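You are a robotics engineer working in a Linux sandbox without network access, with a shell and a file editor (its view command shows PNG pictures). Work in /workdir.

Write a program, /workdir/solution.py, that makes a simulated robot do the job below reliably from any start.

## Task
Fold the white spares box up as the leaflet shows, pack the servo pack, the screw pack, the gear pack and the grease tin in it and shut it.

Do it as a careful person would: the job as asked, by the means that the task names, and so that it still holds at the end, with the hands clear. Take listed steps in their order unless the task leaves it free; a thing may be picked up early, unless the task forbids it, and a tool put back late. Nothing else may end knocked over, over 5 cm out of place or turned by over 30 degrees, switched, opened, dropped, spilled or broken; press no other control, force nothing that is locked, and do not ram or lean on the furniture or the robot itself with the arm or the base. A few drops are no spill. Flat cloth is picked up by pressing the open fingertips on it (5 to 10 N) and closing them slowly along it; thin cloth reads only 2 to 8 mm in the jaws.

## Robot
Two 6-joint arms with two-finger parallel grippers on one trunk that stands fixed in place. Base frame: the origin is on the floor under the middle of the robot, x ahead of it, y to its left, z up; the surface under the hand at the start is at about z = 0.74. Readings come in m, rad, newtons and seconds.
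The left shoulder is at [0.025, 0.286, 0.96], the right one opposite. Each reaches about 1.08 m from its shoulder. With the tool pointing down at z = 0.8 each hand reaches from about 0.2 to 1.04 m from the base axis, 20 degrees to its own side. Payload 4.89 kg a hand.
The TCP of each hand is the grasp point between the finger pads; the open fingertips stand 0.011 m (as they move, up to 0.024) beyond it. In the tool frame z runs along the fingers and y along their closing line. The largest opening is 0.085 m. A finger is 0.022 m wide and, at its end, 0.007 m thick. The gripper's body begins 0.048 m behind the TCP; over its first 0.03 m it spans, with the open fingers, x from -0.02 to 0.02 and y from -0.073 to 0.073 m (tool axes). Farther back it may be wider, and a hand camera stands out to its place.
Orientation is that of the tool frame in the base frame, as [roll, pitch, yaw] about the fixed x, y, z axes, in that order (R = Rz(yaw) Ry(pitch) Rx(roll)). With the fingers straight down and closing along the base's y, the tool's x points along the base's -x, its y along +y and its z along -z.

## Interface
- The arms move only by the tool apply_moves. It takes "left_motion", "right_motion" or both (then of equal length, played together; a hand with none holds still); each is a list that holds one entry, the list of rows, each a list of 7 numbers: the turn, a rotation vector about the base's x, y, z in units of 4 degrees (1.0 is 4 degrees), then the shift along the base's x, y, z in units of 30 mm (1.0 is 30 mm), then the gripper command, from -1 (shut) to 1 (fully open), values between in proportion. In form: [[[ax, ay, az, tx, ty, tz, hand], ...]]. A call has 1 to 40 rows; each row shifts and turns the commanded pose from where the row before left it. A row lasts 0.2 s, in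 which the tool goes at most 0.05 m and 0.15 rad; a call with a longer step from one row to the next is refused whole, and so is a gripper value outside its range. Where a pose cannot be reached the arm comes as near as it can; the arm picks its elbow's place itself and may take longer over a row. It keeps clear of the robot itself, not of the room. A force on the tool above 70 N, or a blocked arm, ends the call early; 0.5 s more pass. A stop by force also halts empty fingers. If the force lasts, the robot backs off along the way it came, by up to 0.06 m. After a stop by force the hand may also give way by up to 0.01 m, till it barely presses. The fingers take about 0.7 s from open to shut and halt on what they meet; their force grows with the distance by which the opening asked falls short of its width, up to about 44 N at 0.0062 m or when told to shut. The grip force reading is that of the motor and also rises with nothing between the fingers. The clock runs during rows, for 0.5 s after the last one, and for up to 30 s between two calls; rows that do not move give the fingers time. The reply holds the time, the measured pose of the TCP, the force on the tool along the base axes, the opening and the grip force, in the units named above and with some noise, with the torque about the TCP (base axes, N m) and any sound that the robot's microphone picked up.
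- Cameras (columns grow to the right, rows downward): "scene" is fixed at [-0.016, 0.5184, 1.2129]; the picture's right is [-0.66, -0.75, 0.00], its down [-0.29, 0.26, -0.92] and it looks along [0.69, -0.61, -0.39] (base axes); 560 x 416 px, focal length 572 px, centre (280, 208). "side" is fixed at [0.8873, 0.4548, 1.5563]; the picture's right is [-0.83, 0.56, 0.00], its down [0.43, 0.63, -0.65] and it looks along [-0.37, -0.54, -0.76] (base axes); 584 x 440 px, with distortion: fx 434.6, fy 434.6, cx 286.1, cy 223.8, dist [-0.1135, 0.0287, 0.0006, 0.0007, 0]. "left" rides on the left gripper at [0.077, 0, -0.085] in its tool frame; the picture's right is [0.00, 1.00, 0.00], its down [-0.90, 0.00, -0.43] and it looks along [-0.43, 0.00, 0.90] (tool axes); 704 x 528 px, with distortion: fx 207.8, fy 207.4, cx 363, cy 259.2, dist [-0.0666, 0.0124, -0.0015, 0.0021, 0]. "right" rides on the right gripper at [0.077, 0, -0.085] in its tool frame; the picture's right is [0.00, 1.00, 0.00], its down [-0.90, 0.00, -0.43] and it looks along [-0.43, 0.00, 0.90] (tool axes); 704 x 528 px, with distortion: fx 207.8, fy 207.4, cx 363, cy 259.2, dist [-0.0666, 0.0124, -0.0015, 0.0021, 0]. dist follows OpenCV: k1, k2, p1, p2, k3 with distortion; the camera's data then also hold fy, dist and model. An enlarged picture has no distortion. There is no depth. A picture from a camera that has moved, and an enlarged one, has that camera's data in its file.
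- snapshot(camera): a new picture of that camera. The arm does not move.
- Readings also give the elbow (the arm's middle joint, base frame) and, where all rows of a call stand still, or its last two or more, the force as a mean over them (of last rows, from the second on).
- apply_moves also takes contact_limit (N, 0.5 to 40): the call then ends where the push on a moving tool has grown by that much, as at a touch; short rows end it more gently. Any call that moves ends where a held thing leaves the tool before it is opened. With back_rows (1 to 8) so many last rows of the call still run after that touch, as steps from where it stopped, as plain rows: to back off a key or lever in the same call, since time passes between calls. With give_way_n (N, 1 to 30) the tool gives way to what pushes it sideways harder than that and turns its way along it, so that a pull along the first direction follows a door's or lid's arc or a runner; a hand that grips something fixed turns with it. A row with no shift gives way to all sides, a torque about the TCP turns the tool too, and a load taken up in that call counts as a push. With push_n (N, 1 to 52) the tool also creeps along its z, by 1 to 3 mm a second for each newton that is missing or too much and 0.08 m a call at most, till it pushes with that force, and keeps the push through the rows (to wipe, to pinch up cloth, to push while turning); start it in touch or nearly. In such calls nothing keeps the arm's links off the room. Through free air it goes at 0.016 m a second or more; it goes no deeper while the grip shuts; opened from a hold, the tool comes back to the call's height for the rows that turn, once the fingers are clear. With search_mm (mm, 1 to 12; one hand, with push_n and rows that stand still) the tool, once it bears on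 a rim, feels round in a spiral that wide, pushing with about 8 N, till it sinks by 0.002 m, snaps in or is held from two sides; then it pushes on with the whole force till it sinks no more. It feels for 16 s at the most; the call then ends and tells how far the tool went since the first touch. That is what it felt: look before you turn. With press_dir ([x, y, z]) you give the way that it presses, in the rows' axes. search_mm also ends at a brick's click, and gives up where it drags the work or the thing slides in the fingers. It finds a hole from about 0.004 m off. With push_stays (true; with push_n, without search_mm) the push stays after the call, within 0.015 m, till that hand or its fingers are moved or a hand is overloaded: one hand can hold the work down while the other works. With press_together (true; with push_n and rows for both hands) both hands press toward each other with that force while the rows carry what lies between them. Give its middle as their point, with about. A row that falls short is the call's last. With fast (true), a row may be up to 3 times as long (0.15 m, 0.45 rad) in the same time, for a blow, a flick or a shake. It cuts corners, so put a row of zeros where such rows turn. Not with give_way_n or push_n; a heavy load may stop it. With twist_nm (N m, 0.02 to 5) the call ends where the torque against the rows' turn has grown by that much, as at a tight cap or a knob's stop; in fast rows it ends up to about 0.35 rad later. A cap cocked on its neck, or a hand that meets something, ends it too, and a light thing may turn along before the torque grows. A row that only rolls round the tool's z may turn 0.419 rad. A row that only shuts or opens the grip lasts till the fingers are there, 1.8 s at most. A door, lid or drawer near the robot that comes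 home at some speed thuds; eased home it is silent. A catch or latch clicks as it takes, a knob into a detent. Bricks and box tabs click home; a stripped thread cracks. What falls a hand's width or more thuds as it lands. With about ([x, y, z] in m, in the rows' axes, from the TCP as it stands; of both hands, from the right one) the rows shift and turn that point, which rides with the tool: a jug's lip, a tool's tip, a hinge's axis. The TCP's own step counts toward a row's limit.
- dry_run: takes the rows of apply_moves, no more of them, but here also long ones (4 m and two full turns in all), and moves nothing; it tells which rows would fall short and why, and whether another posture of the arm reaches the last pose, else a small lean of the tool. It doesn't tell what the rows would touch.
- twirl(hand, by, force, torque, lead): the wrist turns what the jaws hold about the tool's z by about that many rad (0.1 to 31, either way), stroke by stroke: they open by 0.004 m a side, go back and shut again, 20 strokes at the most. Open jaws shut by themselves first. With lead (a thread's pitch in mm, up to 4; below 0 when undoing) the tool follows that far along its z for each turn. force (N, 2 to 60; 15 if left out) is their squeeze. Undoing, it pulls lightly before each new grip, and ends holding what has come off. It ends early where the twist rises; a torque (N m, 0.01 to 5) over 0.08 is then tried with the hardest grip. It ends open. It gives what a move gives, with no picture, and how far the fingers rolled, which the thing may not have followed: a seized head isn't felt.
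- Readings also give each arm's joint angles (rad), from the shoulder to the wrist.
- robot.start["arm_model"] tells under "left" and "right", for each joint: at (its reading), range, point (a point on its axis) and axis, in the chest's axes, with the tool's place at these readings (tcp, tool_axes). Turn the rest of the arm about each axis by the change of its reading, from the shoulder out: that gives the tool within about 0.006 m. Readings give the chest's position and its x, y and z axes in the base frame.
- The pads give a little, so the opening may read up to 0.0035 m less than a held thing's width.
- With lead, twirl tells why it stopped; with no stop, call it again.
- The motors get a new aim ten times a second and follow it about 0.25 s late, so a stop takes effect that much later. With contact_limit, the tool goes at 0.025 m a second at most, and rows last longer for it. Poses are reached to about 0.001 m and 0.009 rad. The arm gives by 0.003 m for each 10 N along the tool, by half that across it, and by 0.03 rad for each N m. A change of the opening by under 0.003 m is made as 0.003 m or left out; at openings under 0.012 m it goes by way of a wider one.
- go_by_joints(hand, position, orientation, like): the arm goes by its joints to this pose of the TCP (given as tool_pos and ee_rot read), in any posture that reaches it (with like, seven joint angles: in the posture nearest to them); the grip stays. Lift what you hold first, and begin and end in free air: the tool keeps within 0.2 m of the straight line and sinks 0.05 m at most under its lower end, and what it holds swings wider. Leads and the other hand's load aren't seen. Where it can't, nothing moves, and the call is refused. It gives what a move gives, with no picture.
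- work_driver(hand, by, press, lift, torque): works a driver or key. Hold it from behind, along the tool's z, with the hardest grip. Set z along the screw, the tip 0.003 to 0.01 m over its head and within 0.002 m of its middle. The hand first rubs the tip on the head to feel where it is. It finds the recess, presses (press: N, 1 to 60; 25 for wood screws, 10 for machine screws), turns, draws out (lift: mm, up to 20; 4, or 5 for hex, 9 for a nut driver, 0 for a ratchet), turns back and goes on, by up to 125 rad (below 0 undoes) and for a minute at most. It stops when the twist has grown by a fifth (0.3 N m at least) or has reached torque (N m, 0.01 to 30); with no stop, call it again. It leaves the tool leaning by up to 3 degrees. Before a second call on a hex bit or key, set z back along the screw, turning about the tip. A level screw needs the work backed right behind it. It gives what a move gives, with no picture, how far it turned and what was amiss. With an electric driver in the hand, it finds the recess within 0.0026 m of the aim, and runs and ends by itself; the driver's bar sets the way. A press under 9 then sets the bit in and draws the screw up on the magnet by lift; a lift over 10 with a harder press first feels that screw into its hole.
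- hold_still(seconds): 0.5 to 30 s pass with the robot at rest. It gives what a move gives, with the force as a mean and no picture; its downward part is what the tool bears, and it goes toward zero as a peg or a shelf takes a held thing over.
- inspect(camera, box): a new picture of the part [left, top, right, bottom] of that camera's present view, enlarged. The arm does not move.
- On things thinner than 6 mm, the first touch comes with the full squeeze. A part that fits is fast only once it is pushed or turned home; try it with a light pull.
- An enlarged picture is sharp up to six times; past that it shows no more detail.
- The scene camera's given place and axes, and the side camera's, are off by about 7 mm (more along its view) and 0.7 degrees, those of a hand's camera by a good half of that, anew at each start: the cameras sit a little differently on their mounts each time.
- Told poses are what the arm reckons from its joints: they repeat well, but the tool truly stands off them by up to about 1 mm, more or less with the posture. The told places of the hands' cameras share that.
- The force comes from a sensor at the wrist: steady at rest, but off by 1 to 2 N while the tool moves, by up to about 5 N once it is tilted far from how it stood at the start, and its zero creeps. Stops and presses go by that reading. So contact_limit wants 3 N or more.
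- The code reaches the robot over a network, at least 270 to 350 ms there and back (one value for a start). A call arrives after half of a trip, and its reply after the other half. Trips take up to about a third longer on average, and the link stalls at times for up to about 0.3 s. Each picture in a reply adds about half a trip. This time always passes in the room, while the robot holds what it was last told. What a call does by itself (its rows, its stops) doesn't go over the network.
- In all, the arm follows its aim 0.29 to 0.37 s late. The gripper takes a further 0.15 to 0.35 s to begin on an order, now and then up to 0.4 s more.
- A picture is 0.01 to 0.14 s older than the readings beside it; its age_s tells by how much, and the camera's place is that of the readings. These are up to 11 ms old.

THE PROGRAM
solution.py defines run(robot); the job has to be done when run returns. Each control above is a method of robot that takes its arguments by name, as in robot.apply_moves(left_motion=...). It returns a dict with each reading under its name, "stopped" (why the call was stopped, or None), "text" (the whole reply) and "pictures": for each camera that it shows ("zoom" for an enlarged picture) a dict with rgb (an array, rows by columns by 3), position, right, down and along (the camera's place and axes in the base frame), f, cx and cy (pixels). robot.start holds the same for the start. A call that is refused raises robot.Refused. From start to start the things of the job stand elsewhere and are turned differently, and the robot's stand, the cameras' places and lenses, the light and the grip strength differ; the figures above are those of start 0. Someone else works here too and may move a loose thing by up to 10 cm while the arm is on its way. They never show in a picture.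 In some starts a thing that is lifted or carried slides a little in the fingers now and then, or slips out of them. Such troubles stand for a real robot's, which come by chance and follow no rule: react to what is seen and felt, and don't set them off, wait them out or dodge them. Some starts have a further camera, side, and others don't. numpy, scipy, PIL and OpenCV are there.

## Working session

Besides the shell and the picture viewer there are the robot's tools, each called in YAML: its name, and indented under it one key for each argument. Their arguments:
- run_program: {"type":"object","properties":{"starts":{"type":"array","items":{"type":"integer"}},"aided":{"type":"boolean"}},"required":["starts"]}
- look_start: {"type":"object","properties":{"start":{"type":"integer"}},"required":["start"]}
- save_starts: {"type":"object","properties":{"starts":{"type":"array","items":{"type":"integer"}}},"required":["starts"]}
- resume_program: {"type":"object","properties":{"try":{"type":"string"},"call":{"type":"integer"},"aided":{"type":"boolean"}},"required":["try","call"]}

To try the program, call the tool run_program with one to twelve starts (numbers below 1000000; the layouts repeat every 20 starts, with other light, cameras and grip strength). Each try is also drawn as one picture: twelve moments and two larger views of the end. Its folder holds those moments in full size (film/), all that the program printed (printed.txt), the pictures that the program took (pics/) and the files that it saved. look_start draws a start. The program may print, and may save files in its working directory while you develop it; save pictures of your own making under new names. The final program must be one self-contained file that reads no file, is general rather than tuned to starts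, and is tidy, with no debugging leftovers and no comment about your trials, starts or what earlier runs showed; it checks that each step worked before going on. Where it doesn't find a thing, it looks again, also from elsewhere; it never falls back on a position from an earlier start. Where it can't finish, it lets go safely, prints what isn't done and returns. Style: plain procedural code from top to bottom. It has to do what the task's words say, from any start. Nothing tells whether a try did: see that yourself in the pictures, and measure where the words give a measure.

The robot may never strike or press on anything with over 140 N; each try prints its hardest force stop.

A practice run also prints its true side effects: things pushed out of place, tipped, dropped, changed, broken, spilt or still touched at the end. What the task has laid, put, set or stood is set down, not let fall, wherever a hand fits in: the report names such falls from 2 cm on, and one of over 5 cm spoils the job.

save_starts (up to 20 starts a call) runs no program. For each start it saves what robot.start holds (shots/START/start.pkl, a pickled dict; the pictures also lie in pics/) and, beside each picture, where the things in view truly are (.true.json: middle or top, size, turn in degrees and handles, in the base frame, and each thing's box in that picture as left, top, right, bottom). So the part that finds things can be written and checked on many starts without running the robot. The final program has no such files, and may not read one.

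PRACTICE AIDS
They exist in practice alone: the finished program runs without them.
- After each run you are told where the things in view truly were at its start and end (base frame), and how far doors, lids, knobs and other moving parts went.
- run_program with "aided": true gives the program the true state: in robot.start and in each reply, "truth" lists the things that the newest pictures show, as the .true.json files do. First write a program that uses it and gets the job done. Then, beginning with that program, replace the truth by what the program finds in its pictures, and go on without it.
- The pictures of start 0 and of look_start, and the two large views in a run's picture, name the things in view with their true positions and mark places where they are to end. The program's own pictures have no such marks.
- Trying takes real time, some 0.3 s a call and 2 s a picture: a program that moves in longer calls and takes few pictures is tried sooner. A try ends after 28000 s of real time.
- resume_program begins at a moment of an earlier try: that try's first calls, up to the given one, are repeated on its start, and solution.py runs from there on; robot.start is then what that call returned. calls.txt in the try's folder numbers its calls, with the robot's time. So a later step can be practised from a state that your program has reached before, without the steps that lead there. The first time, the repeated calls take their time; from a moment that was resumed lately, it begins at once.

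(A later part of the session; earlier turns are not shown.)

```bash
cd /workdir && cat dev/lib.py && cat dev/steps.py && cat dev/e1.py
```

```text
import numpy as np, cv2, json, re
from scipy.spatial.transform import Rotation as Rot, Slerp
np.set_printoptions(precision=4, suppress=True, linewidth=200)
S = {}
def init(robot):
    S['robot']=robot; S['r']=robot.start; S['truth']={}
    if 'left_tool_pos' not in robot.start: S['r']=robot.hold_still(seconds=0.5)
    S['cmd']={h:meas(h) for h in ('left','right')}
    S['grip']={h:float(np.clip(S['r'][h+'_finger_gap']/0.0425-1,-1,1)) for h in ('left','right')}
    note(robot.start)
    for h,c in globals().get('PRESSED',{}).items(): S['cmd'][h]=(S['cmd'][h][0]-[0,0,c/1000],S['cmd'][h][1])
    if 'white spares box' not in S['truth']: note(robot.snapshot(camera='scene'))
def note(r):
    S['n']=S.get('n',-1)+1
    if 'left_tool_pos' in r: S['r']=r
    for t in r.get('truth',[]) or []: S['truth'][t['name'].replace('white spares box ','')]=t
    return r
def meas(h):
    r=S['r']; return np.array(r[h+'_tool_pos']), Rot.from_euler('xyz',r[h+'_ee_rot'])
def set_box(c,yaw):
    S['c']=np.array([c[0],c[1],0.74]); S['B']=Rot.from_euler('z',yaw,degrees=True)
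def box_truth():
    T=S['truth']; t=T['white spares box']; A=[(0,0)]; Q=[t['centre'][:2]]
    for k,p in {'left side':(-81.5,0),'right side':(81.5,0),'front wall':(0,-61.5),'back wall':(0,61.5)}.items():
        if k in T: A.append(p); Q.append(T[k]['pivot'][:2])
    if 'inside' in T: A.append((0,1.5)); Q.append(T['inside']['top'][:2])
    A=np.array(A)/1000; Q=np.array(Q); best=None
    for y in np.arange(t['yaw']-.5,t['yaw']+.51,.05):
        c,s=cs(y); d=Q-A@np.array([[c,s],[-s,c]]); e=d.var(0).sum()+(y-t['yaw'])**2*2e-7
        if best is None or e<best[0]: best=(e,d.mean(0),y)
    set_box(best[1],best[2])
def W(p): return S['c']+S['B'].apply(np.array(p,float)/1000)
def Bx(p): return S['B'].inv().apply(np.array(p)-S['c'])*1000
def ori(cam, lean=0, lean_az=None):
    """fingers down, camera toward azimuth cam (box frame); the wrist leans by lean degrees toward azimuth lean_az"""
    a=np.radians(cam); x=np.array([np.cos(a),np.sin(a),0]); z=np.array([0,0,-1.])
    R=Rot.from_matrix(np.column_stack([x,np.cross(z,x),z]))
    b=np.radians(cam if lean_az is None else lean_az)
    return S['B']*Rot.from_rotvec(np.radians(lean)*np.array([-np.sin(b),np.cos(b),0]))*R
def reach(gap):
    y=37-(85.4-gap)/2
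    return 11+np.sqrt(57.5**2-y*y)-44
def tip(p,R,gap=0,off=(0,0,0)):
    """pose with the tool point (off from the middle of the fingertips' ends, mm) at box point p"""
    return W(p)-R.apply((np.array(off,float)+[0,0,reach(gap)])/1000), R, gap/42.5-1
def tip_now(h,off=(0,0,0)):
    p,R=meas(h); return Bx(p+R.apply((np.array(off,float)+[0,0,reach(S['r'][h+'_finger_gap']*1000)])/1000))
def between(paths,step,rstep):
    """the hands' poses row by row"""
    out={h:[] for h in paths}; cur={h:hold(h) for h in paths}
    for i in range(max(len(v) for v in paths.values())):
        new={h:v[min(i,len(v)-1)] for h,v in paths.items()}
        d={h:(new[h][0]-cur[h][0],(new[h][1]*cur[h][1].inv()).as_rotvec()) for h in paths}
        k=max(1,*(int(np.ceil(max(np.linalg.norm(a)/step,np.linalg.norm(w)/rstep))) for a,w in d.values()))
        for h,(a,w) in d.items():
            out[h]+=[(cur[h][0]+a*j/k,Rot.from_rotvec(w*j/k)*cur[h][1],new[h][2]) for j in range(1,k+1)]
        cur=new
    return out
def play(poses,**kw):
    rows={}
    for h,v in poses.items():
        rows[h+'_motion']=[[[float(x) for x in np.r_[np.degrees((R*R0.inv()).as_rotvec())/4,(p-p0)/0.03,np.clip(g,-1,1)]] for (p0,R0,_),(p,R,g) in zip([hold(h)]+v,v)]]
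    r=note(S['robot'].apply_moves(**rows,**kw))
    for h,v in poses.items(): S['cmd'][h]=v[-1][:2]; S['grip'][h]=v[-1][2]
    if r['stopped']:
        for h in ('left','right'): S['cmd'][h]=meas(h)
    elif 'push_n' in kw or 'give_way_n' in kw:
        for h in poses: S['cmd'][h]=meas(h)
    extra=[l for l in r['text'].split('\n') if not l.startswith(('left_','right_','chest','time_s','left joints','right joints','truth','stopped in','stops so far'))]
    if extra: print('  >>',' | '.join(extra)[:300])
    return r
def move(left=None,right=None,step=0.04,rstep=0.12,say=True,**kw):
    paths={h:(v if isinstance(v,list) else [v]) for h,v in (('left',left),('right',right)) if v is not None}
    todo=between(paths,step,rstep); rest={h:[hold(h)] for h in ('left','right') if h not in paths}
    while True:
        r=play({h:v[:40] for h,v in todo.items()},**kw); done=40
        if r['stopped']:
            if 'held thing' not in r['stopped']:
                if 'contact_limit' in kw: break
                raise RuntimeError(r['stopped'])
            done=int(re.search(r'row (\d+)',r['stopped']).group(1))-1; print('  (held thing left, row %d)'%(done+1))
            for h in todo: S['grip'][h]=todo[h][done][2]
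            todo=between({**rest,**{h:v[done:] for h,v in todo.items()}},step,rstep); continue
        todo={h:v[done:] for h,v in todo.items()}
        if not next(iter(todo.values())): break
    for h in paths if say else ():
        p,R=meas(h); e=S['B'].inv().apply(p-S['cmd'][h][0])*1000
        print(f"  t={r['time_s']} {h[0]} tip",tip_now(h).round(1),'err',e.round(1),'rot %.1f'%np.degrees((R*S['cmd'][h][1].inv()).magnitude()),'F',S['B'].inv().apply(r[h+'_force']).round(1),'gap %.1f'%(1000*r[h+'_finger_gap']),(r['stopped'] or '')[:75])
    return r
def angles(tag=''):
    T=S['truth']; b=T['white spares box']
    print('#%d'%S.get('n',0),tag,'box',b['centre'][:2],b['yaw'],b.get('tilt'),' '.join('%s=%.0f'%(''.join(w[0] for w in k.split()) if k not in('lid','lid flap') else k.split()[-1],t['now']) for k,t in sorted(T.items()) if 'now' in t))
def snap(cam='side',tag=''):
    S['truth']={k:v for k,v in S['truth'].items() if k=='white spares box'}
    r=note(S['robot'].snapshot(camera=cam)); angles(tag); return r
def project(pic,P):
    d=np.atleast_2d(P)-pic['position']; x=d@pic['right']/(d@pic['along']); y=d@pic['down']/(d@pic['along'])
    if 'dist' in pic:
        k1,k2,p1,p2,k3=pic['dist']; r2=x*x+y*y; k=1+k1*r2+k2*r2*r2+k3*r2**3
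        x,y=x*k+2*p1*x*y+p2*(r2+2*x*x), y*k+p1*(r2+2*y*y)+2*p2*x*y
    return np.c_[pic['cx']+pic['f']*x,pic['cy']+pic.get('fy',pic['f'])*y]
def zoom(cam,p=(0,0,30),half=150,tag=''):
    S.setdefault('cams',{})
    if cam not in S['cams']:
        S['cams'][cam]=S['robot'].start['pictures'][cam] if cam in S['robot'].start.get('pictures',{}) else S['robot'].snapshot(camera=cam)['pictures'][cam]
    pic=S['cams'][cam]; P=W(p); u,v=project(pic,P)[0]; s=half/1000*pic['f']/np.linalg.norm(P-pic['position'])
    h,w=pic['rgb'].shape[:2]
    S['truth']={k:v for k,v in S['truth'].items() if k=='white spares box'}
    r=note(S['robot'].inspect(camera=cam,box=[int(max(0,u-s)),int(max(0,v-.75*s)),int(min(w,u+s)),int(min(h,v+.75*s))])); angles(tag); return r

def hold(h): return S['cmd'][h]+(S['grip'][h],)
def cs(a): return np.cos(np.radians(a)), np.sin(np.radians(a))
def force(h): return S['B'].inv().apply(S['r'][h+'_force'])
def lift_edge(h,hinge,out,L,top=46,bite=4.0,z0=-1.5,da=4,flip=False):
    """hinge: (x,y) mm; out: azimuth pointing from the hinge to the free edge"""
    R=ori(out-180*flip); u=np.array([*cs(out),0]); H=np.array([*hinge,0.]); off=(11 if flip else -11,0,0)
    def at(r,z): return tip(H+u*r+[0,0,z],R,off=off)
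    move(**{h:[at(L+6,70),at(L+6,8),at(L+6,8)]},say=False); f0=force(h); S['cmd'][h]=meas(h)
    move(**{h:[at(L+5,z0),at(L-4,z0),at(L-4,z0)]},step=0.003,say=False)
    e=(tip_now(h,off)-H)@u-L; f=force(h)-f0
    move(**{h:[at(e+L*cs(a)[0]-bite,z0+(L+1)*cs(a)[1]) for a in np.arange(0,top+1,da)]},say=False)
    print('   edge off %.1f'%e,'felt',f.round(1),'end',(force(h)-f0).round(1))
def push_at(hinge,out,L,a,r=35,flip=False):
    R=ori(out-180*flip); u=np.array([*cs(out),0]); H=np.array([*hinge,0.]); c,s=cs(a); off=(11 if flip else -11,0,0)
    if a<=90: return tip(H+u*(L*c+1.5*s)+[0,0,min(r-3,max(3,L*s-10))],R,off=off)
    return tip(H+u*(r*c+1.5*s)+[0,0,1.5+r*s-1.5*c],R,off=off)
def unit(v): v=np.array(v,float); return v/np.linalg.norm(v)
def ori_up(up,cam):
    """wrist in the direction up from the fingertips, camera toward azimuth cam"""
    z=-unit(up); x=np.array([*cs(cam),0]); x=unit(x-z*(x@z))
    return S['B']*Rot.from_matrix(np.column_stack([x,np.cross(z,x),z]))
def touch(P,m,R):
    """shut fingertips just touching, at P, a face whose outward normal is m"""
    mt=R.inv().apply(S['B'].apply(m))
    return tip(np.array(P)+np.array(m)*(11*abs(mt[0])+7*abs(mt[1])),R)
def close_up(h,p,half,tag=''):
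    S.setdefault('cams',{})[h]=note(S['robot'].snapshot(camera=h))['pictures'][h]
    return zoom(h,p,half,tag)
HAND={-1:'left',1:'right'}
def bear(h,pose,depth=11):
    """from just over the card, press straight down without dragging"""
    f0=np.array(S['r'][h+'_force']); p,R,g=pose
    out=unit((p-[0.06,0.42 if h=='left' else -0.42,0])*[1,1,0])
    p=p-out*0.22*depth/1000-[0,0,depth/1000]
    r=move(**{h:[pose,(p,R,g)]},step=0.004,say=False); f=np.array(r[h+'_force'])-f0
    print('   bear',f.round(1),'radial %.1f'%(f@out),'slid',(meas(h)[0]-pose[0]).round(4)*1000)
    r=move(**{h:(p+f*[1,1,0]*0.00018,R,g)},say=False); print('   then',(np.array(r[h+'_force'])-f0).round(1))
    S['held_'+h]=pose
def press(s,x=40,y=0,lean=25,az=None):
    h=HAND[s]; R=ori((90-90*s) if az is None else az,lean)
    move(**{h:[tip([s*x,y,110],R,off=(11,0,0)),tip([s*x,y,7],R,off=(11,0,0))]},say=False)
    bear(h,tip([s*x,y,3],R,off=(11,0,0)))
def park(s,out=150,z=130,y=0):
    h=HAND[s]
    if S.get('held_'+h): move(**{h:up(S.pop('held_'+h),2)},step=0.004,say=False)
    p,R=S['cmd'][h]; q=tip_now(h)
    move(**{h:[(p+[0,0,max(0,(100-q[2])/1000)],R,S['grip'][h]),tip([s*out,y,z],ori(90-90*s))]},say=False); sync(h)
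def side_at(s,a,r=38,lean=20,off=1.5):
    c,sn=cs(a); P=np.array([s*(81.5+r*c),0,1.5+r*sn])+off*np.array([s*sn,0,-c])
    return tip(P,ori(90-90*s,lean),off=(-11,0,0))
def side(s,top=110):
    h=HAND[s]; out=90-90*s; H=(s*81.5,0)
    lift_edge(h,H,out,51.3,top=52)
    at=lambda a: push_at(H,out,51.3,a)
    move(**{h:[tip([s*150,0,40],ori(out)),tip([s*150,0,6],ori(out))]+[at(a) for a in range(15,top,6)]+[at(top)]*2},say=False)
    move(**{h:[at(90),tip([s*135,0,60],ori(out)),tip([s*135,0,100],ori(out))]},say=False)
def set_sides():
    def go(A,say=True,off=1.5): move(left=[side_at(-1,a,off=off) for a in A],right=[side_at(1,a,off=off) for a in A],say=say)
    go([50],False,20); go(list(range(60,140,8))+[140]*2,False); S['robot'].hold_still(seconds=25); S['n']+=1
    go([145,150,154,158,158,158]); zoom('scene',tag='held')
    go(list(range(150,60,-10))+[60],False)
    move(left=up(side_at(-1,60),80),right=up(side_at(1,60),80),say=False); zoom('scene',tag='free')
def ear_at(s,e,a,off=1.5,sa=88,hs=12,r=40,lean=16):
    up=np.array([s*cs(sa)[0],0,cs(sa)[1]]); n=np.array([-s*cs(sa)[1],0,cs(sa)[0]]); y=np.array([0,e,0.])
    c,sn=cs(a); m=sn*y-c*n
    P=np.array([s*81.5,e*58.8,1.5])+hs*up+r*(c*y+sn*n)+off*m
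    return touch(P,m,ori_up(up*cs(lean)[0]+m*cs(lean)[1],90-90*s))
def up(pose,dz): return (pose[0]+[0,0,dz/1000],)+tuple(pose[1:])
def ear(s,e,top=135,look=False):
    h=HAND[s]
    move(**{h:[up(ear_at(s,e,-20,14),70),ear_at(s,e,-20,12)]},say=False)
    if look:
        for a0,a1 in ((-20,20),(20,50),(50,90),(90,top)):
            move(**{h:[ear_at(s,e,a) for a in range(a0,a1+1,5)]}); zoom('scene',tag=str(a1))
    else:
        move(**{h:[ear_at(s,e,a) for a in range(-20,top+1,5)]+[ear_at(s,e,top)]*5},say=False)
    move(**{h:[ear_at(s,e,a) for a in range(top,top//2,-15)]+[ear_at(s,e,top/2,6),up(ear_at(s,e,top/2,6),70)]},say=False)
def walls():
    park(-1); press(1); side(-1); park(1); press(-1); side(1); park(-1); set_sides()
def ears():
    press(-1); ear(1,1,155,True); zoom('scene',tag='ear'); ear(1,-1,155); park(1); park(-1); press(1); ear(-1,1,155); ear(-1,-1,155); park(-1); park(1,z=160); zoom('scene',tag='ears')
def press_back(s,x=0,y=28,lean=25):
    h=HAND[s]; R=ori(90-90*s,lean,90)
    move(**{h:[tip([x,y,110],R),tip([x,y,10],R)]},say=False)
    bear(h,tip([x,y,6],R))
def jaws(s,x,p1,p2):
    """the inner tip edges of the two fingers at the (y,z) points p1 (outer) and p2 (inner)"""
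    d=np.array(p2,float)-p1; gap=np.linalg.norm(d); lean=np.degrees(np.arctan2(d[1],d[0]))
    return tip([x,*(np.array(p1)+d/2)],ori(90-90*s,lean,-90),gap)
def front(s,x=0):
    h=HAND[s]
    lift_edge(h,(x,-116),-90,52,top=64,bite=3.5,z0=-1.2)
    R=ori(90-90*s)
    at=lambda y,z,g,R=R: tip([x,y+g/2,z],R,g)
    move(**{h:[tip([x,-185,55],ori(-90)),at(-185,70,70),at(-172,8,70)]},say=False)
    move(**{h:[at(-160,12,70),at(-145,25,70),at(-130,32,60),at(-117.5,33,40)]},step=0.006)
    move(**{h:[at(-117.5,33,g) for g in (32,24,16,10,4)]+[at(-116,33,0)]*3})
    zoom('scene',(0,-60,30),tag='pinched')
    arc=lambda a: tip(np.array([x,-61.5-51.5*cs(a)[0]-6*cs(60+a/3)[0],27.8+51.5*cs(a)[1]+6*cs(60+a/3)[1]-min(4,a/8)]),R,0)
    move(**{h:[arc(a) for a in range(0,91,5)]+[arc(90)]*5}); zoom('scene',(0,-60,30),tag='90')
    move(**{h:[arc(70),arc(55),arc(55)[:2]+(0,),arc(55)[:2]+(0,),up(arc(55)[:2]+(0,),50)]},step=0.01,say=False)
    zoom('scene',(0,-60,30),tag='free')
def roll_at(s,x,a,rho=30):
    """a: the inner wall's turn from upright"""
    c,sn=cs(a); y=-61.5+6*cs(min(a,90))[1]+rho*sn-1.5*c; z=53+6*cs(min(a,90))[0]+rho*c+1.5*sn
    lean=min(40,0.75*(180-a))
    return jaws(s,x,(-63.5,z-(y+63.5)*np.tan(np.radians(lean))),(y,z))
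def roll(s,x=0):
    h=HAND[s]
    at=lambda y,z: jaws(s,x,(y-44,z-38),(y,z))
    move(**{h:[at(-150,130),at(-150,65),at(-115,55)]},say=False)
    move(**{h:[at(-95,58),at(-68,64)]},step=0.005); zoom('scene',(0,-60,30),tag='a')
    move(**{h:[at(-45,65),at(-21,63)]},step=0.005); zoom('scene',(0,-60,30),tag='b')
    for a0,a1 in ((85,110),(110,140),(140,165),(165,180)):
        move(**{h:[roll_at(s,x,a) for a in range(a0,a1+1,5)]}); zoom('scene',(0,-60,30),tag=str(a1))

def hold_ears(s,y=58,sa=73):
    h=HAND[s]; R=ori(90,8)
    def at(a,dz=0,r=51.5,hs=43.5):
        c,sn=cs(a); x=81.5+hs*c-r*sn; z=1.5+hs*sn+r*c
        return tip([0,y,z+dz],R,min(85,2*(x-3.5)))
    mid=ori(90-90*s)
    move(**{h:[tip([s*100,y,140],mid,85),at(sa,50),at(sa,6)]},say=False)
    move(**{h:[at(sa,0)]},step=0.003)
    move(**{h:[at(sa,-3)]},step=0.003); zoom('scene',(0,50,30),tag='touch')
    move(**{h:[at(a,-3) for a in np.arange(sa,91,1.)]}); zoom('scene',(0,50,30),tag='closed')
    move(**{h:[at(90,-8)]},step=0.003); zoom('scene',(0,50,30),tag='pressed')

def grip_side(s,y=15,z=28):
    h=HAND[s]; R=ori(-90)
    move(**{h:[tip([s*81.5,y,110],R,56),tip([s*81.5,y,110],R,56),tip([s*81.5,y,z],R,56)]},say=False)
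    move(**{h:[tip([s*81.5,y,z],R,g) for g in (44,32,20,10,0,0,0)]})

def square_sides(top=93):
    def go(A,say=False,off=1.5): move(left=[side_at(-1,a,off=off,lean=10) for a in A],right=[side_at(1,a,off=off,lean=10) for a in A],say=say)
    move(left=up(side_at(-1,70,off=10,lean=10),70),right=up(side_at(1,70,off=10,lean=10),70),say=False)
    go([70],off=10); go(list(range(74,top,3))+[top]*5,True); zoom('scene',tag='squared')
    go([80,70]); move(left=up(side_at(-1,70,lean=10),80),right=up(side_at(1,70,lean=10),80),say=False); zoom('scene',tag='free')
def over_at(s,a,x=48,rho=40):
    c,sn=cs(a); m=np.array([0,-c,sn]); R=ori(90-90*s,12)
    return touch(np.array([s*x,-58.5+rho*sn,54+rho*c])+1.5*m,m,R)
def fold_over(s,top=140):
    h=HAND[s]; R=ori(90-90*s,12); x=48*s
    move(**{h:[tip([x,-150,120],R),tip([x,-150,75],R)]},say=False)
    move(**{h:[tip([x,-90,78],R),over_at(s,30)]},step=0.006); zoom('scene',(0,-60,30),tag='30')
    for a0,a1 in ((30,70),(70,100),(100,120),(120,top)):
        move(**{h:[over_at(s,a) for a in range(a0,a1+1,5)]}); zoom('scene',(0,-60,30),tag=str(a1))
def click(s,x=35,z=22):
    h=HAND[s]; R=ori(90-90*s)
    at=lambda y,g,z=z: tip([s*x,y+g/2,z],R,g)
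    move(**{h:[at(-85,72,110),at(-85,72,110),at(-85,72)]},say=False); zoom('scene',(0,-60,30),tag='astride')
    move(**{h:[at(-63.5,48)]},step=0.002); zoom('scene',(0,-60,30),tag='stop')
    for G in (range(45,25,-3),range(24,14,-3),(12,9,6,3,0,0)):
        move(**{h:[tip([s*x,-63.3+max(g,9)/2,z],R,g) for g in G for _ in (0,1)]}); zoom('scene',(0,-60,30),tag='gap %d'%G[-1])
    move(**{h:[tip([s*x,-58.5,z],R,g) for g in (10,20,30,30)]}); zoom('scene',(0,-60,30),tag='open')

def sync(*hs):
    for h in hs: S['cmd'][h]=meas(h)
def pivots():
    for k,t in S['truth'].items():
        if 'pivot' in t and 'lid' in k: print('   ',k,Bx(t['pivot']).round(1))
def seat(s,x=0):
    h=HAND[s]; R=ori(90-90*s)
    move(**{h:[tip([x,-58,100],R),tip([x,-58,62],R)]},say=False); sync(h)
    move(**{h:tip([x,-58,57],R)},say=False); bear(h,tip([x,-58,55],R),10); print(S['r']['text'][:300]); zoom('scene',(0,-60,30),tag='seating')
def crease_at(h,H,out,a,r,lean,off=1.5):
    c,sn=cs(a); u=np.array([*cs(out),0]); P=np.array([*H,1.5])+u*(r*c+off*sn)+[0,0,r*sn-off*c]
    return tip(P,ori(out,lean),off=(-11,0,0))
def wing(s,top=170):
    h=HAND[s]; out=90-90*s; H=(s*76.6,183); L=43.7
    lift_edge(h,H,out,L,top=52)
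    at=lambda a: push_at(H,out,L,a,30)
    on=lambda a: crease_at(h,H,out,a,33,min(10,max(0,a-90)/2,178-a))
    move(**{h:[tip([s*137,183,40],ori(out)),tip([s*137,183,6],ori(out))]+[at(a) for a in range(15,90,6)]+[on(a) for a in range(96,top,6)]+[on(top)]*6},say=True)
    zoom('scene',(0,180,20),tag='wing held'); pivots()
    move(**{h:[on(a) for a in range(top,80,-15)]+[tip([s*105,183,40],ori(out)),tip([s*105,183,100],ori(out))]},say=False)
def flap(s,top=100,x=30):
    h=HAND[s]; H=(s*x,226); L=42; R=ori(-90)
    lift_edge(h,H,90,L,top=52,flip=True)
    at=lambda a: push_at(H,90,L,a,30,flip=True)
    move(**{h:[tip([s*x,285,40],R),tip([s*x,285,6],R)]+[at(a) for a in range(15,top,6)]+[at(top)]*3},say=True)
    zoom('scene',(0,180,20),tag='flap held'); pivots()
    move(**{h:[at(80),tip([s*x,270,40],R),tip([s*x,270,100],R)]},say=False)

def hold_front(s,x=35,z=25):
    h=HAND[s]; R=ori(90-90*s); at=lambda z,g: tip([s*x,-58.5,z],R,g)
    move(**{h:[at(100,30),at(100,30),at(70,30)]},say=False); sync(h)
    move(**{h:[at(z,30)]+[at(z,9)[:2]+(-1,)]*3})
    return at(z,9)[:2]+(-1,)
def let_go_front(s):
    h=HAND[s]; p,R,g=hold(h)
    move(**{h:[(p,R,-0.3)]*3+[up((p,R,-0.3),70)]},say=False)
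def swung(pose,a,H=(0,61.5,1.5)):
    Q=Rot.from_rotvec(S['B'].apply([-np.radians(a),0,0])); c=W(H)
    return c+Q.apply(pose[0]-c),Q*pose[1],pose[2]
def rock(s,top=50):
    h=HAND[s]; p=hold(h)
    move(**{h:[swung(p,a) for a in range(0,top+1,5)]+[swung(p,top)]*3}); zoom('scene',(0,100,50),200,tag='rocked')
    move(**{h:[swung(p,a) for a in range(top,-1,-5)]}); zoom('scene',(0,100,50),200,tag='down')
def chain(b,t,f,v,rho=0):
    """a point on the lid (v from its hinge) or flap (rho) and the outer normal there"""
    d=lambda a: np.array([0,*cs(a)])
    P=np.array([0,61.5,1.5])+51.5*d(b)+v*d(b+t)+rho*d(b+t+f); m=d(b+t+f*(rho>0)-90)
    return P+1.5*m,m
def lid_at(s,b,t,x=30,v=100):
    P,m=chain(b,t,0,v)
    return touch(P+[s*x,0,0],m if b+t>90 else np.array([0,1.,0]),ori(90-90*s))
def raise_lid(s,top=35):
    h=HAND[s]; first=tip([s*30,255,45],ori(90-90*s))
    move(**{h:[up(first,100),first]},say=False)
    move(**{h:[lid_at(s,b,0) for b in range(20,61,5)]}); zoom('scene',(0,100,50),200,tag='60')
    move(**{h:[lid_at(s,b,0) for b in range(60,91,5)]}); zoom('scene',(0,100,50),200,tag='90')
    move(**{h:[lid_at(s,90,t) for t in range(0,top+1,5)]}); zoom('scene',(0,100,50),200,tag='lid')
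    move(**{h:[lid_at(s,90,t) for t in range(top,0,-10)]+[lid_at(s,b,10) for b in range(80,39,-10)]+[up(lid_at(s,40,10),110)]}); zoom('scene',(0,100,50),200,tag='free')
ITEMS={'servo pack':(-1,52,20,(-27,-24)),'screw pack':(1,46,17,(-28,24)),'gear pack':(-1,42,17,(33,-24)),'grease tin':(1,39,17,(33,24))}
def pack(name):
    s,L,H,(x,y)=ITEMS[name]; h=HAND[s]; t=S['things'][name]; P=Bx(t['centre'])
    yaw=t['yaw']-S['B'].as_euler('xyz',degrees=True)[2]
    cam=-90+((yaw+90)%180-90 if name!='grease tin' else 0); R=ori(cam)
    at=lambda z,g: tip([P[0],P[1],z],R,g)
    move(**{h:[at(130,L+24),at(40,L+24)]},say=False); sync(h); f0=force(h)
    move(**{h:[at(7,L+24)]+[at(7,L)[:2]+((L-8)/42.5-1,)]*4}); g=S['grip'][h]
    move(**{h:[at(40,L)[:2]+(g,)]*6}); print('   weight',(force(h)-f0).round(2))
    to=lambda z,w=L: tip([x,y,z],ori(-90),w)[:2]
    move(**{h:[at(110,L)[:2]+(g,),to(110)+(g,),to(70)+(g,)]},say=False); sync(h)
    move(**{h:[to(11)+(g,)]},step=0.01)
    move(**{h:[to(11)+((L+7)/42.5-1,)]*3+[to(110)+((L+7)/42.5-1,)]})
    move(**{h:[tip([s*170,-30,130],ori(-90),60)]},say=False)
def run(robot):
    init(robot); box_truth()
    move(right=up(hold('right'),30),say=False); park(1)
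    R=ori(180); at=lambda y,z,g: tip([-35,-58.5+y,z],R,g)
    move(left=[at(0,25,20)]+[at(0,25,9)[:2]+(-1,)]*3+[at(-45,26,9)[:2]+(-1,),at(-45,25,9)[:2]+(-1,)]+[at(-45,25,30)]*3+[at(-45,100,30)],say=False)
    park(-1,y=170); zoom('scene',(0,100,30),200,tag='moved'); box_truth()
    press(-1,20,180); wing(1,174); park(1,y=170); park(-1,y=170); box_truth(); press(1,20,180); wing(-1,174); park(-1,y=170); park(1,y=170); box_truth(); press(-1,35,170); flap(1); park(1,y=170); park(-1,y=170)
    zoom('scene',(0,100,20),200,tag='creased'); box_truth()
    hold_front(-1); rock(-1); raise_lid(1); let_go_front(-1); park(-1,y=-50); park(1,y=-50)
    snap('scene'); box_truth(); S['things']=dict(S['truth'])
    for n in ITEMS: pack(n)
    zoom('side',(0,50,20),200,tag='packed')
```

resume_program:
  try: "runs/025_start4"
  call: 142
  aided: true

```text
start 4: the program ran to its end; ended at 551 s after 92 calls; force stops 0; side effects: none; picture: runs/026_start4/film.png
truly, at the start (base frame, m): white spares box middle [0.596, 0.05, 0.741], turned -87.0 degrees; servo pack middle [0.601, 0.328, 0.75], turned -13.0 degrees; white spares box inside top [0.598, 0.05, 0.743], turned -87.0 degrees; screw pack middle [0.611, -0.168, 0.748], turned -135.0 degrees; gear pack middle [0.594, 0.233, 0.748], turned -25.0 degrees; grease tin middle [0.792, -0.189, 0.748], turned -159.0 degrees; white spares box left front ear middle [0.504, 0.153, 0.741], turned to -0.0 degrees (shut 90.0, open 0.0); white spares box right front ear middle [0.514, -0.06, 0.741], turned to -0.0 degrees (shut 90.0, open 0.0); white spares box left side middle [0.592, 0.157, 0.741], turned to -0.0 degrees (shut 90.0, open 0.0); white spares box right side middle [0.601, -0.057, 0.741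], turned to -0.0 degrees (shut 90.0, open 0.0); white spares box left back ear middle [0.678, 0.161, 0.741], turned to 0.0 degrees (shut 90.0, open 0.0); white spares box right back ear middle [0.688, -0.053, 0.741], turned to 0.0 degrees (shut 90.0, open 0.0); white spares box front wall middle [0.509, 0.046, 0.741], turned to -0.0 degrees (shut 90.0, open 0.0); white spares box wall top middle [0.48, 0.045, 0.741], turned to -0.0 degrees (shut 90.0, open 0.0); white spares box inner wall middle [0.452, 0.044, 0.741], turned to -0.0 degrees (shut 90.0, open 0.0); white spares box back wall middle [0.684, 0.054, 0.741], turned to -0.0 degrees (shut 90.0, open 0.0)
truly, at the end (base frame, m): white spares box middle [0.544, 0.05, 0.741], turned -90.0 degrees; servo pack middle [0.519, 0.082, 0.753], turned -88.0 degrees; white spares box inside top [0.546, 0.05, 0.743], turned -90.0 degrees; screw pack middle [0.568, 0.077, 0.751], turned -90.0 degrees; gear pack middle [0.522, 0.017, 0.751], turned -90.0 degrees; grease tin middle [0.569, 0.015, 0.751], turned -159.0 degrees; white spares box left side middle [0.544, 0.132, 0.767], turned to 88.9 degrees (shut 90.0, open 0.0); white spares box right side middle [0.544, -0.032, 0.767], turned to 88.7 degrees (shut 90.0, open 0.0); white spares box left front ear middle [0.485, 0.102, 0.768], turned to 89.6 degrees (shut 90.0, open 0.0); white spares box right front ear middle [0.486, -0.003, 0.768], turned to 89.6 degrees (shut 90.0, open 0.0); white spares box left back ear middle [0.605, 0.104, 0.768], turned to 84.6 degrees (shut 90.0, open 0.0); white spares box right back ear middle [0.607, -0.004, 0.768], turned to 80.8 degrees (shut 90.0, open 0.0); white spares box wall top middle [0.486, 0.05, 0.793], turned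 to 80.5 degrees (shut 90.0, open 0.0); white spares box inner wall middle [0.489, 0.05, 0.768], turned to 98.6 degrees (shut 90.0, open 0.0); white spares box front wall middle [0.482, 0.05, 0.767], turned to 89.5 degrees (shut 90.0, open 0.0); white spares box left lid wing middle [0.694, 0.126, 0.801], turned to 94.7 degrees (shut 90.0, open 0.0)
truly, parts that move: white spares box left front ear turns from 90 (shut) to 0 (open) degrees: -0 at the start, -0 to 90 on the way, 89.6 at the end; white spares box right front ear turns from 90 (shut) to 0 (open) degrees: -0 at the start, -0 to 90 on the way, 89.6 at the end; white spares box left side turns from 90 (shut) to 0 (open) degrees: -0 at the start, -0 to 88.9 on the way, 88.9 at the end; white spares box right side turns from 90 (shut) to 0 (open) degrees: -0 at the start, -0 to 88.9 on the way, 88.7 at the end; white spares box left back ear turns from 90 (shut) to 0 (open) degrees: 0 at the start, 0 to 85.5 on the way, 84.6 at the end; white spares box right back ear turns from 90 (shut) to 0 (open) degrees: 0 at the start, 0 to 85.3 on the way, 80.8 at the end; white spares box front wall turns from 90 (shut) to 0 (open) degrees: -0 at the start, -0 to 90.5 on the way, 89.5 at the end; white spares box wall top turns from 90 (shut) to 0 (open) degrees: -0 at the start, -0 to 84.3 on the way, 80.5 at the end
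] gap 0.0 
#51 60 box [0.544, 0.05] -90.0 0 fw=90 iw=99 lbe=84 lfe=90 ls=89 lid=47 flap=66 rlw=95 rs=89 wt=82
  t=455.4 r tip [ 29.4  70.3 154.1] err [-0.6  0.3  1.1] rot 0.1 F [-0.7  0.9  0.1] gap 0.0 
#53 90 box [0.544, 0.049] -90.0 0 fw=90 iw=99 lbe=85 lfe=90 ls=89 lid=57 flap=64 rfe=90 rlw=95 wt=82
  t=458.6 r tip [ 29.1  10.5 139.4] err [-0.9  0.4  0.3] rot 0.2 F [ 0.3 -0.3 -0.4] gap 0.0 
#55 lid box [0.544, 0.049] -90.0 0 bw=11 fw=90 iw=99 lbe=85 lfe=90 ls=89 rbe=81 rfe=90 rs=89 wt=82
  t=462.5 r tip [ 28.3 173.5 220.7] err [-1.7  0.1  0.4] rot 0.1 F [-0.2  0.5 -0.6] gap 0.0 
#57 free box [0.544, 0.049] -90.0 0 bw=11 fw=90 iw=99 lbe=85 lfe=90 ls=89 rbe=81 rfe=90 rs=89 wt=82
#61  box [0.544, 0.049] -90.0 0 fw=90 iw=98 lbe=85 lfe=90 llw=95 ls=89 rbe=81 rfe=90 rs=89 wt=80
  t=479.6 l tip [-278.5   57.7    6.3] err [ 0.   0.5 -0.7] rot 0.3 F [-0.2  0.6  0.4] gap 52.0 
  t=481.8 l tip [-278.4   57.5   39.1] err [ 0.1  0.3 -0.9] rot 0.4 F [ 0.6  0.5 -0.6] gap 52.0 
   weight [ 0.3 -0.5 -0.6]
  t=488.2 l tip [-26.9 -24.1  11.6] err [ 0.1 -0.3  0.6] rot 0.5 F [0.7 0.2 0.3] gap 52.0 
  t=490.8 l tip [-26.9 -24.2 111.7] err [ 0.1 -0.4  0.2] rot 0.5 F [0.2 0.3 0. ] gap 59.2 
  t=500.9 r tip [217.7  67.    6.6] err [ 0.4  0.1 -0.4] rot 0.4 F [-0.5 -0.6 -0.9] gap 46.0 
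  t=503.1 r tip [217.8  66.6  40.3] err [ 0.4 -0.2  0.3] rot 0.1 F [-0.9 -0.6 -1.4] gap 46.0 
   weight [-0.2  0.1 -0.8]
  t=508.4 r tip [-27.3  23.9  11.2] err [ 0.6 -0.2  0.2] rot 0.3 F [-0.2  0.  -1.1] gap 46.0 
  t=510.9 r tip [-27.4  23.7 111.1] err [ 0.5 -0.4 -0.1] rot 0.3 F [-0.5 -0.2 -1.3] gap 53.2 
  t=519.4 l tip [-183.4   49.7    6.6] err [ 0.1 -0.6 -0.4] rot 0.4 F [-0.1  1.3  0.4] gap 42.0 
  t=521.6 l tip [-183.4   49.5   40. ] err [ 0.1 -0.8 -0. ] rot 0.4 F [-0.2  0.3 -0.3] gap 42.0 
   weight [-0.5 -0.6 -0.5]
  t=527.4 l tip [ 32.7 -24.   10.9] err [-0.3  0.1 -0.1] rot 0.1 F [-0.1  0.2 -0.2] gap 42.0 
  t=530.0 l tip [ 32.2 -23.7 111.5] err [-0.8  0.3  0.4] rot 0.1 F [ 0.1  0.6 -0.1] gap 49.2 
  t=538.1 r tip [237.9 247.1   6.3] err [-0.6 -0.8 -0.7] rot 0.3 F [-0.5 -0.2 -0.6] gap 39.2 
  t=540.3 r tip [238.4 247.5  39.7] err [-0.1 -0.4 -0.3] rot 0.3 F [ 0.5 -0.7 -1. ] gap 39.2 
   weight [ 0.9 -0.4 -0.8]
  t=545.7 r tip [33.4 24.  11.1] err [0.3 0.1 0.1] rot 0.3 F [-0.6  0.  -0.5] gap 39.2 
  t=548.3 r tip [ 33.3  23.6 111.4] err [ 0.2 -0.3  0.5] rot 0.3 F [-0.7 -0.2 -1.3] gap 45.6 
#90 packed box [0.544, 0.05] -90.0 0 fw=90 iw=99 lbe=85 lfe=90 llw=95 ls=89 rbe=81 rfe=90 rs=89 wt=80
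```

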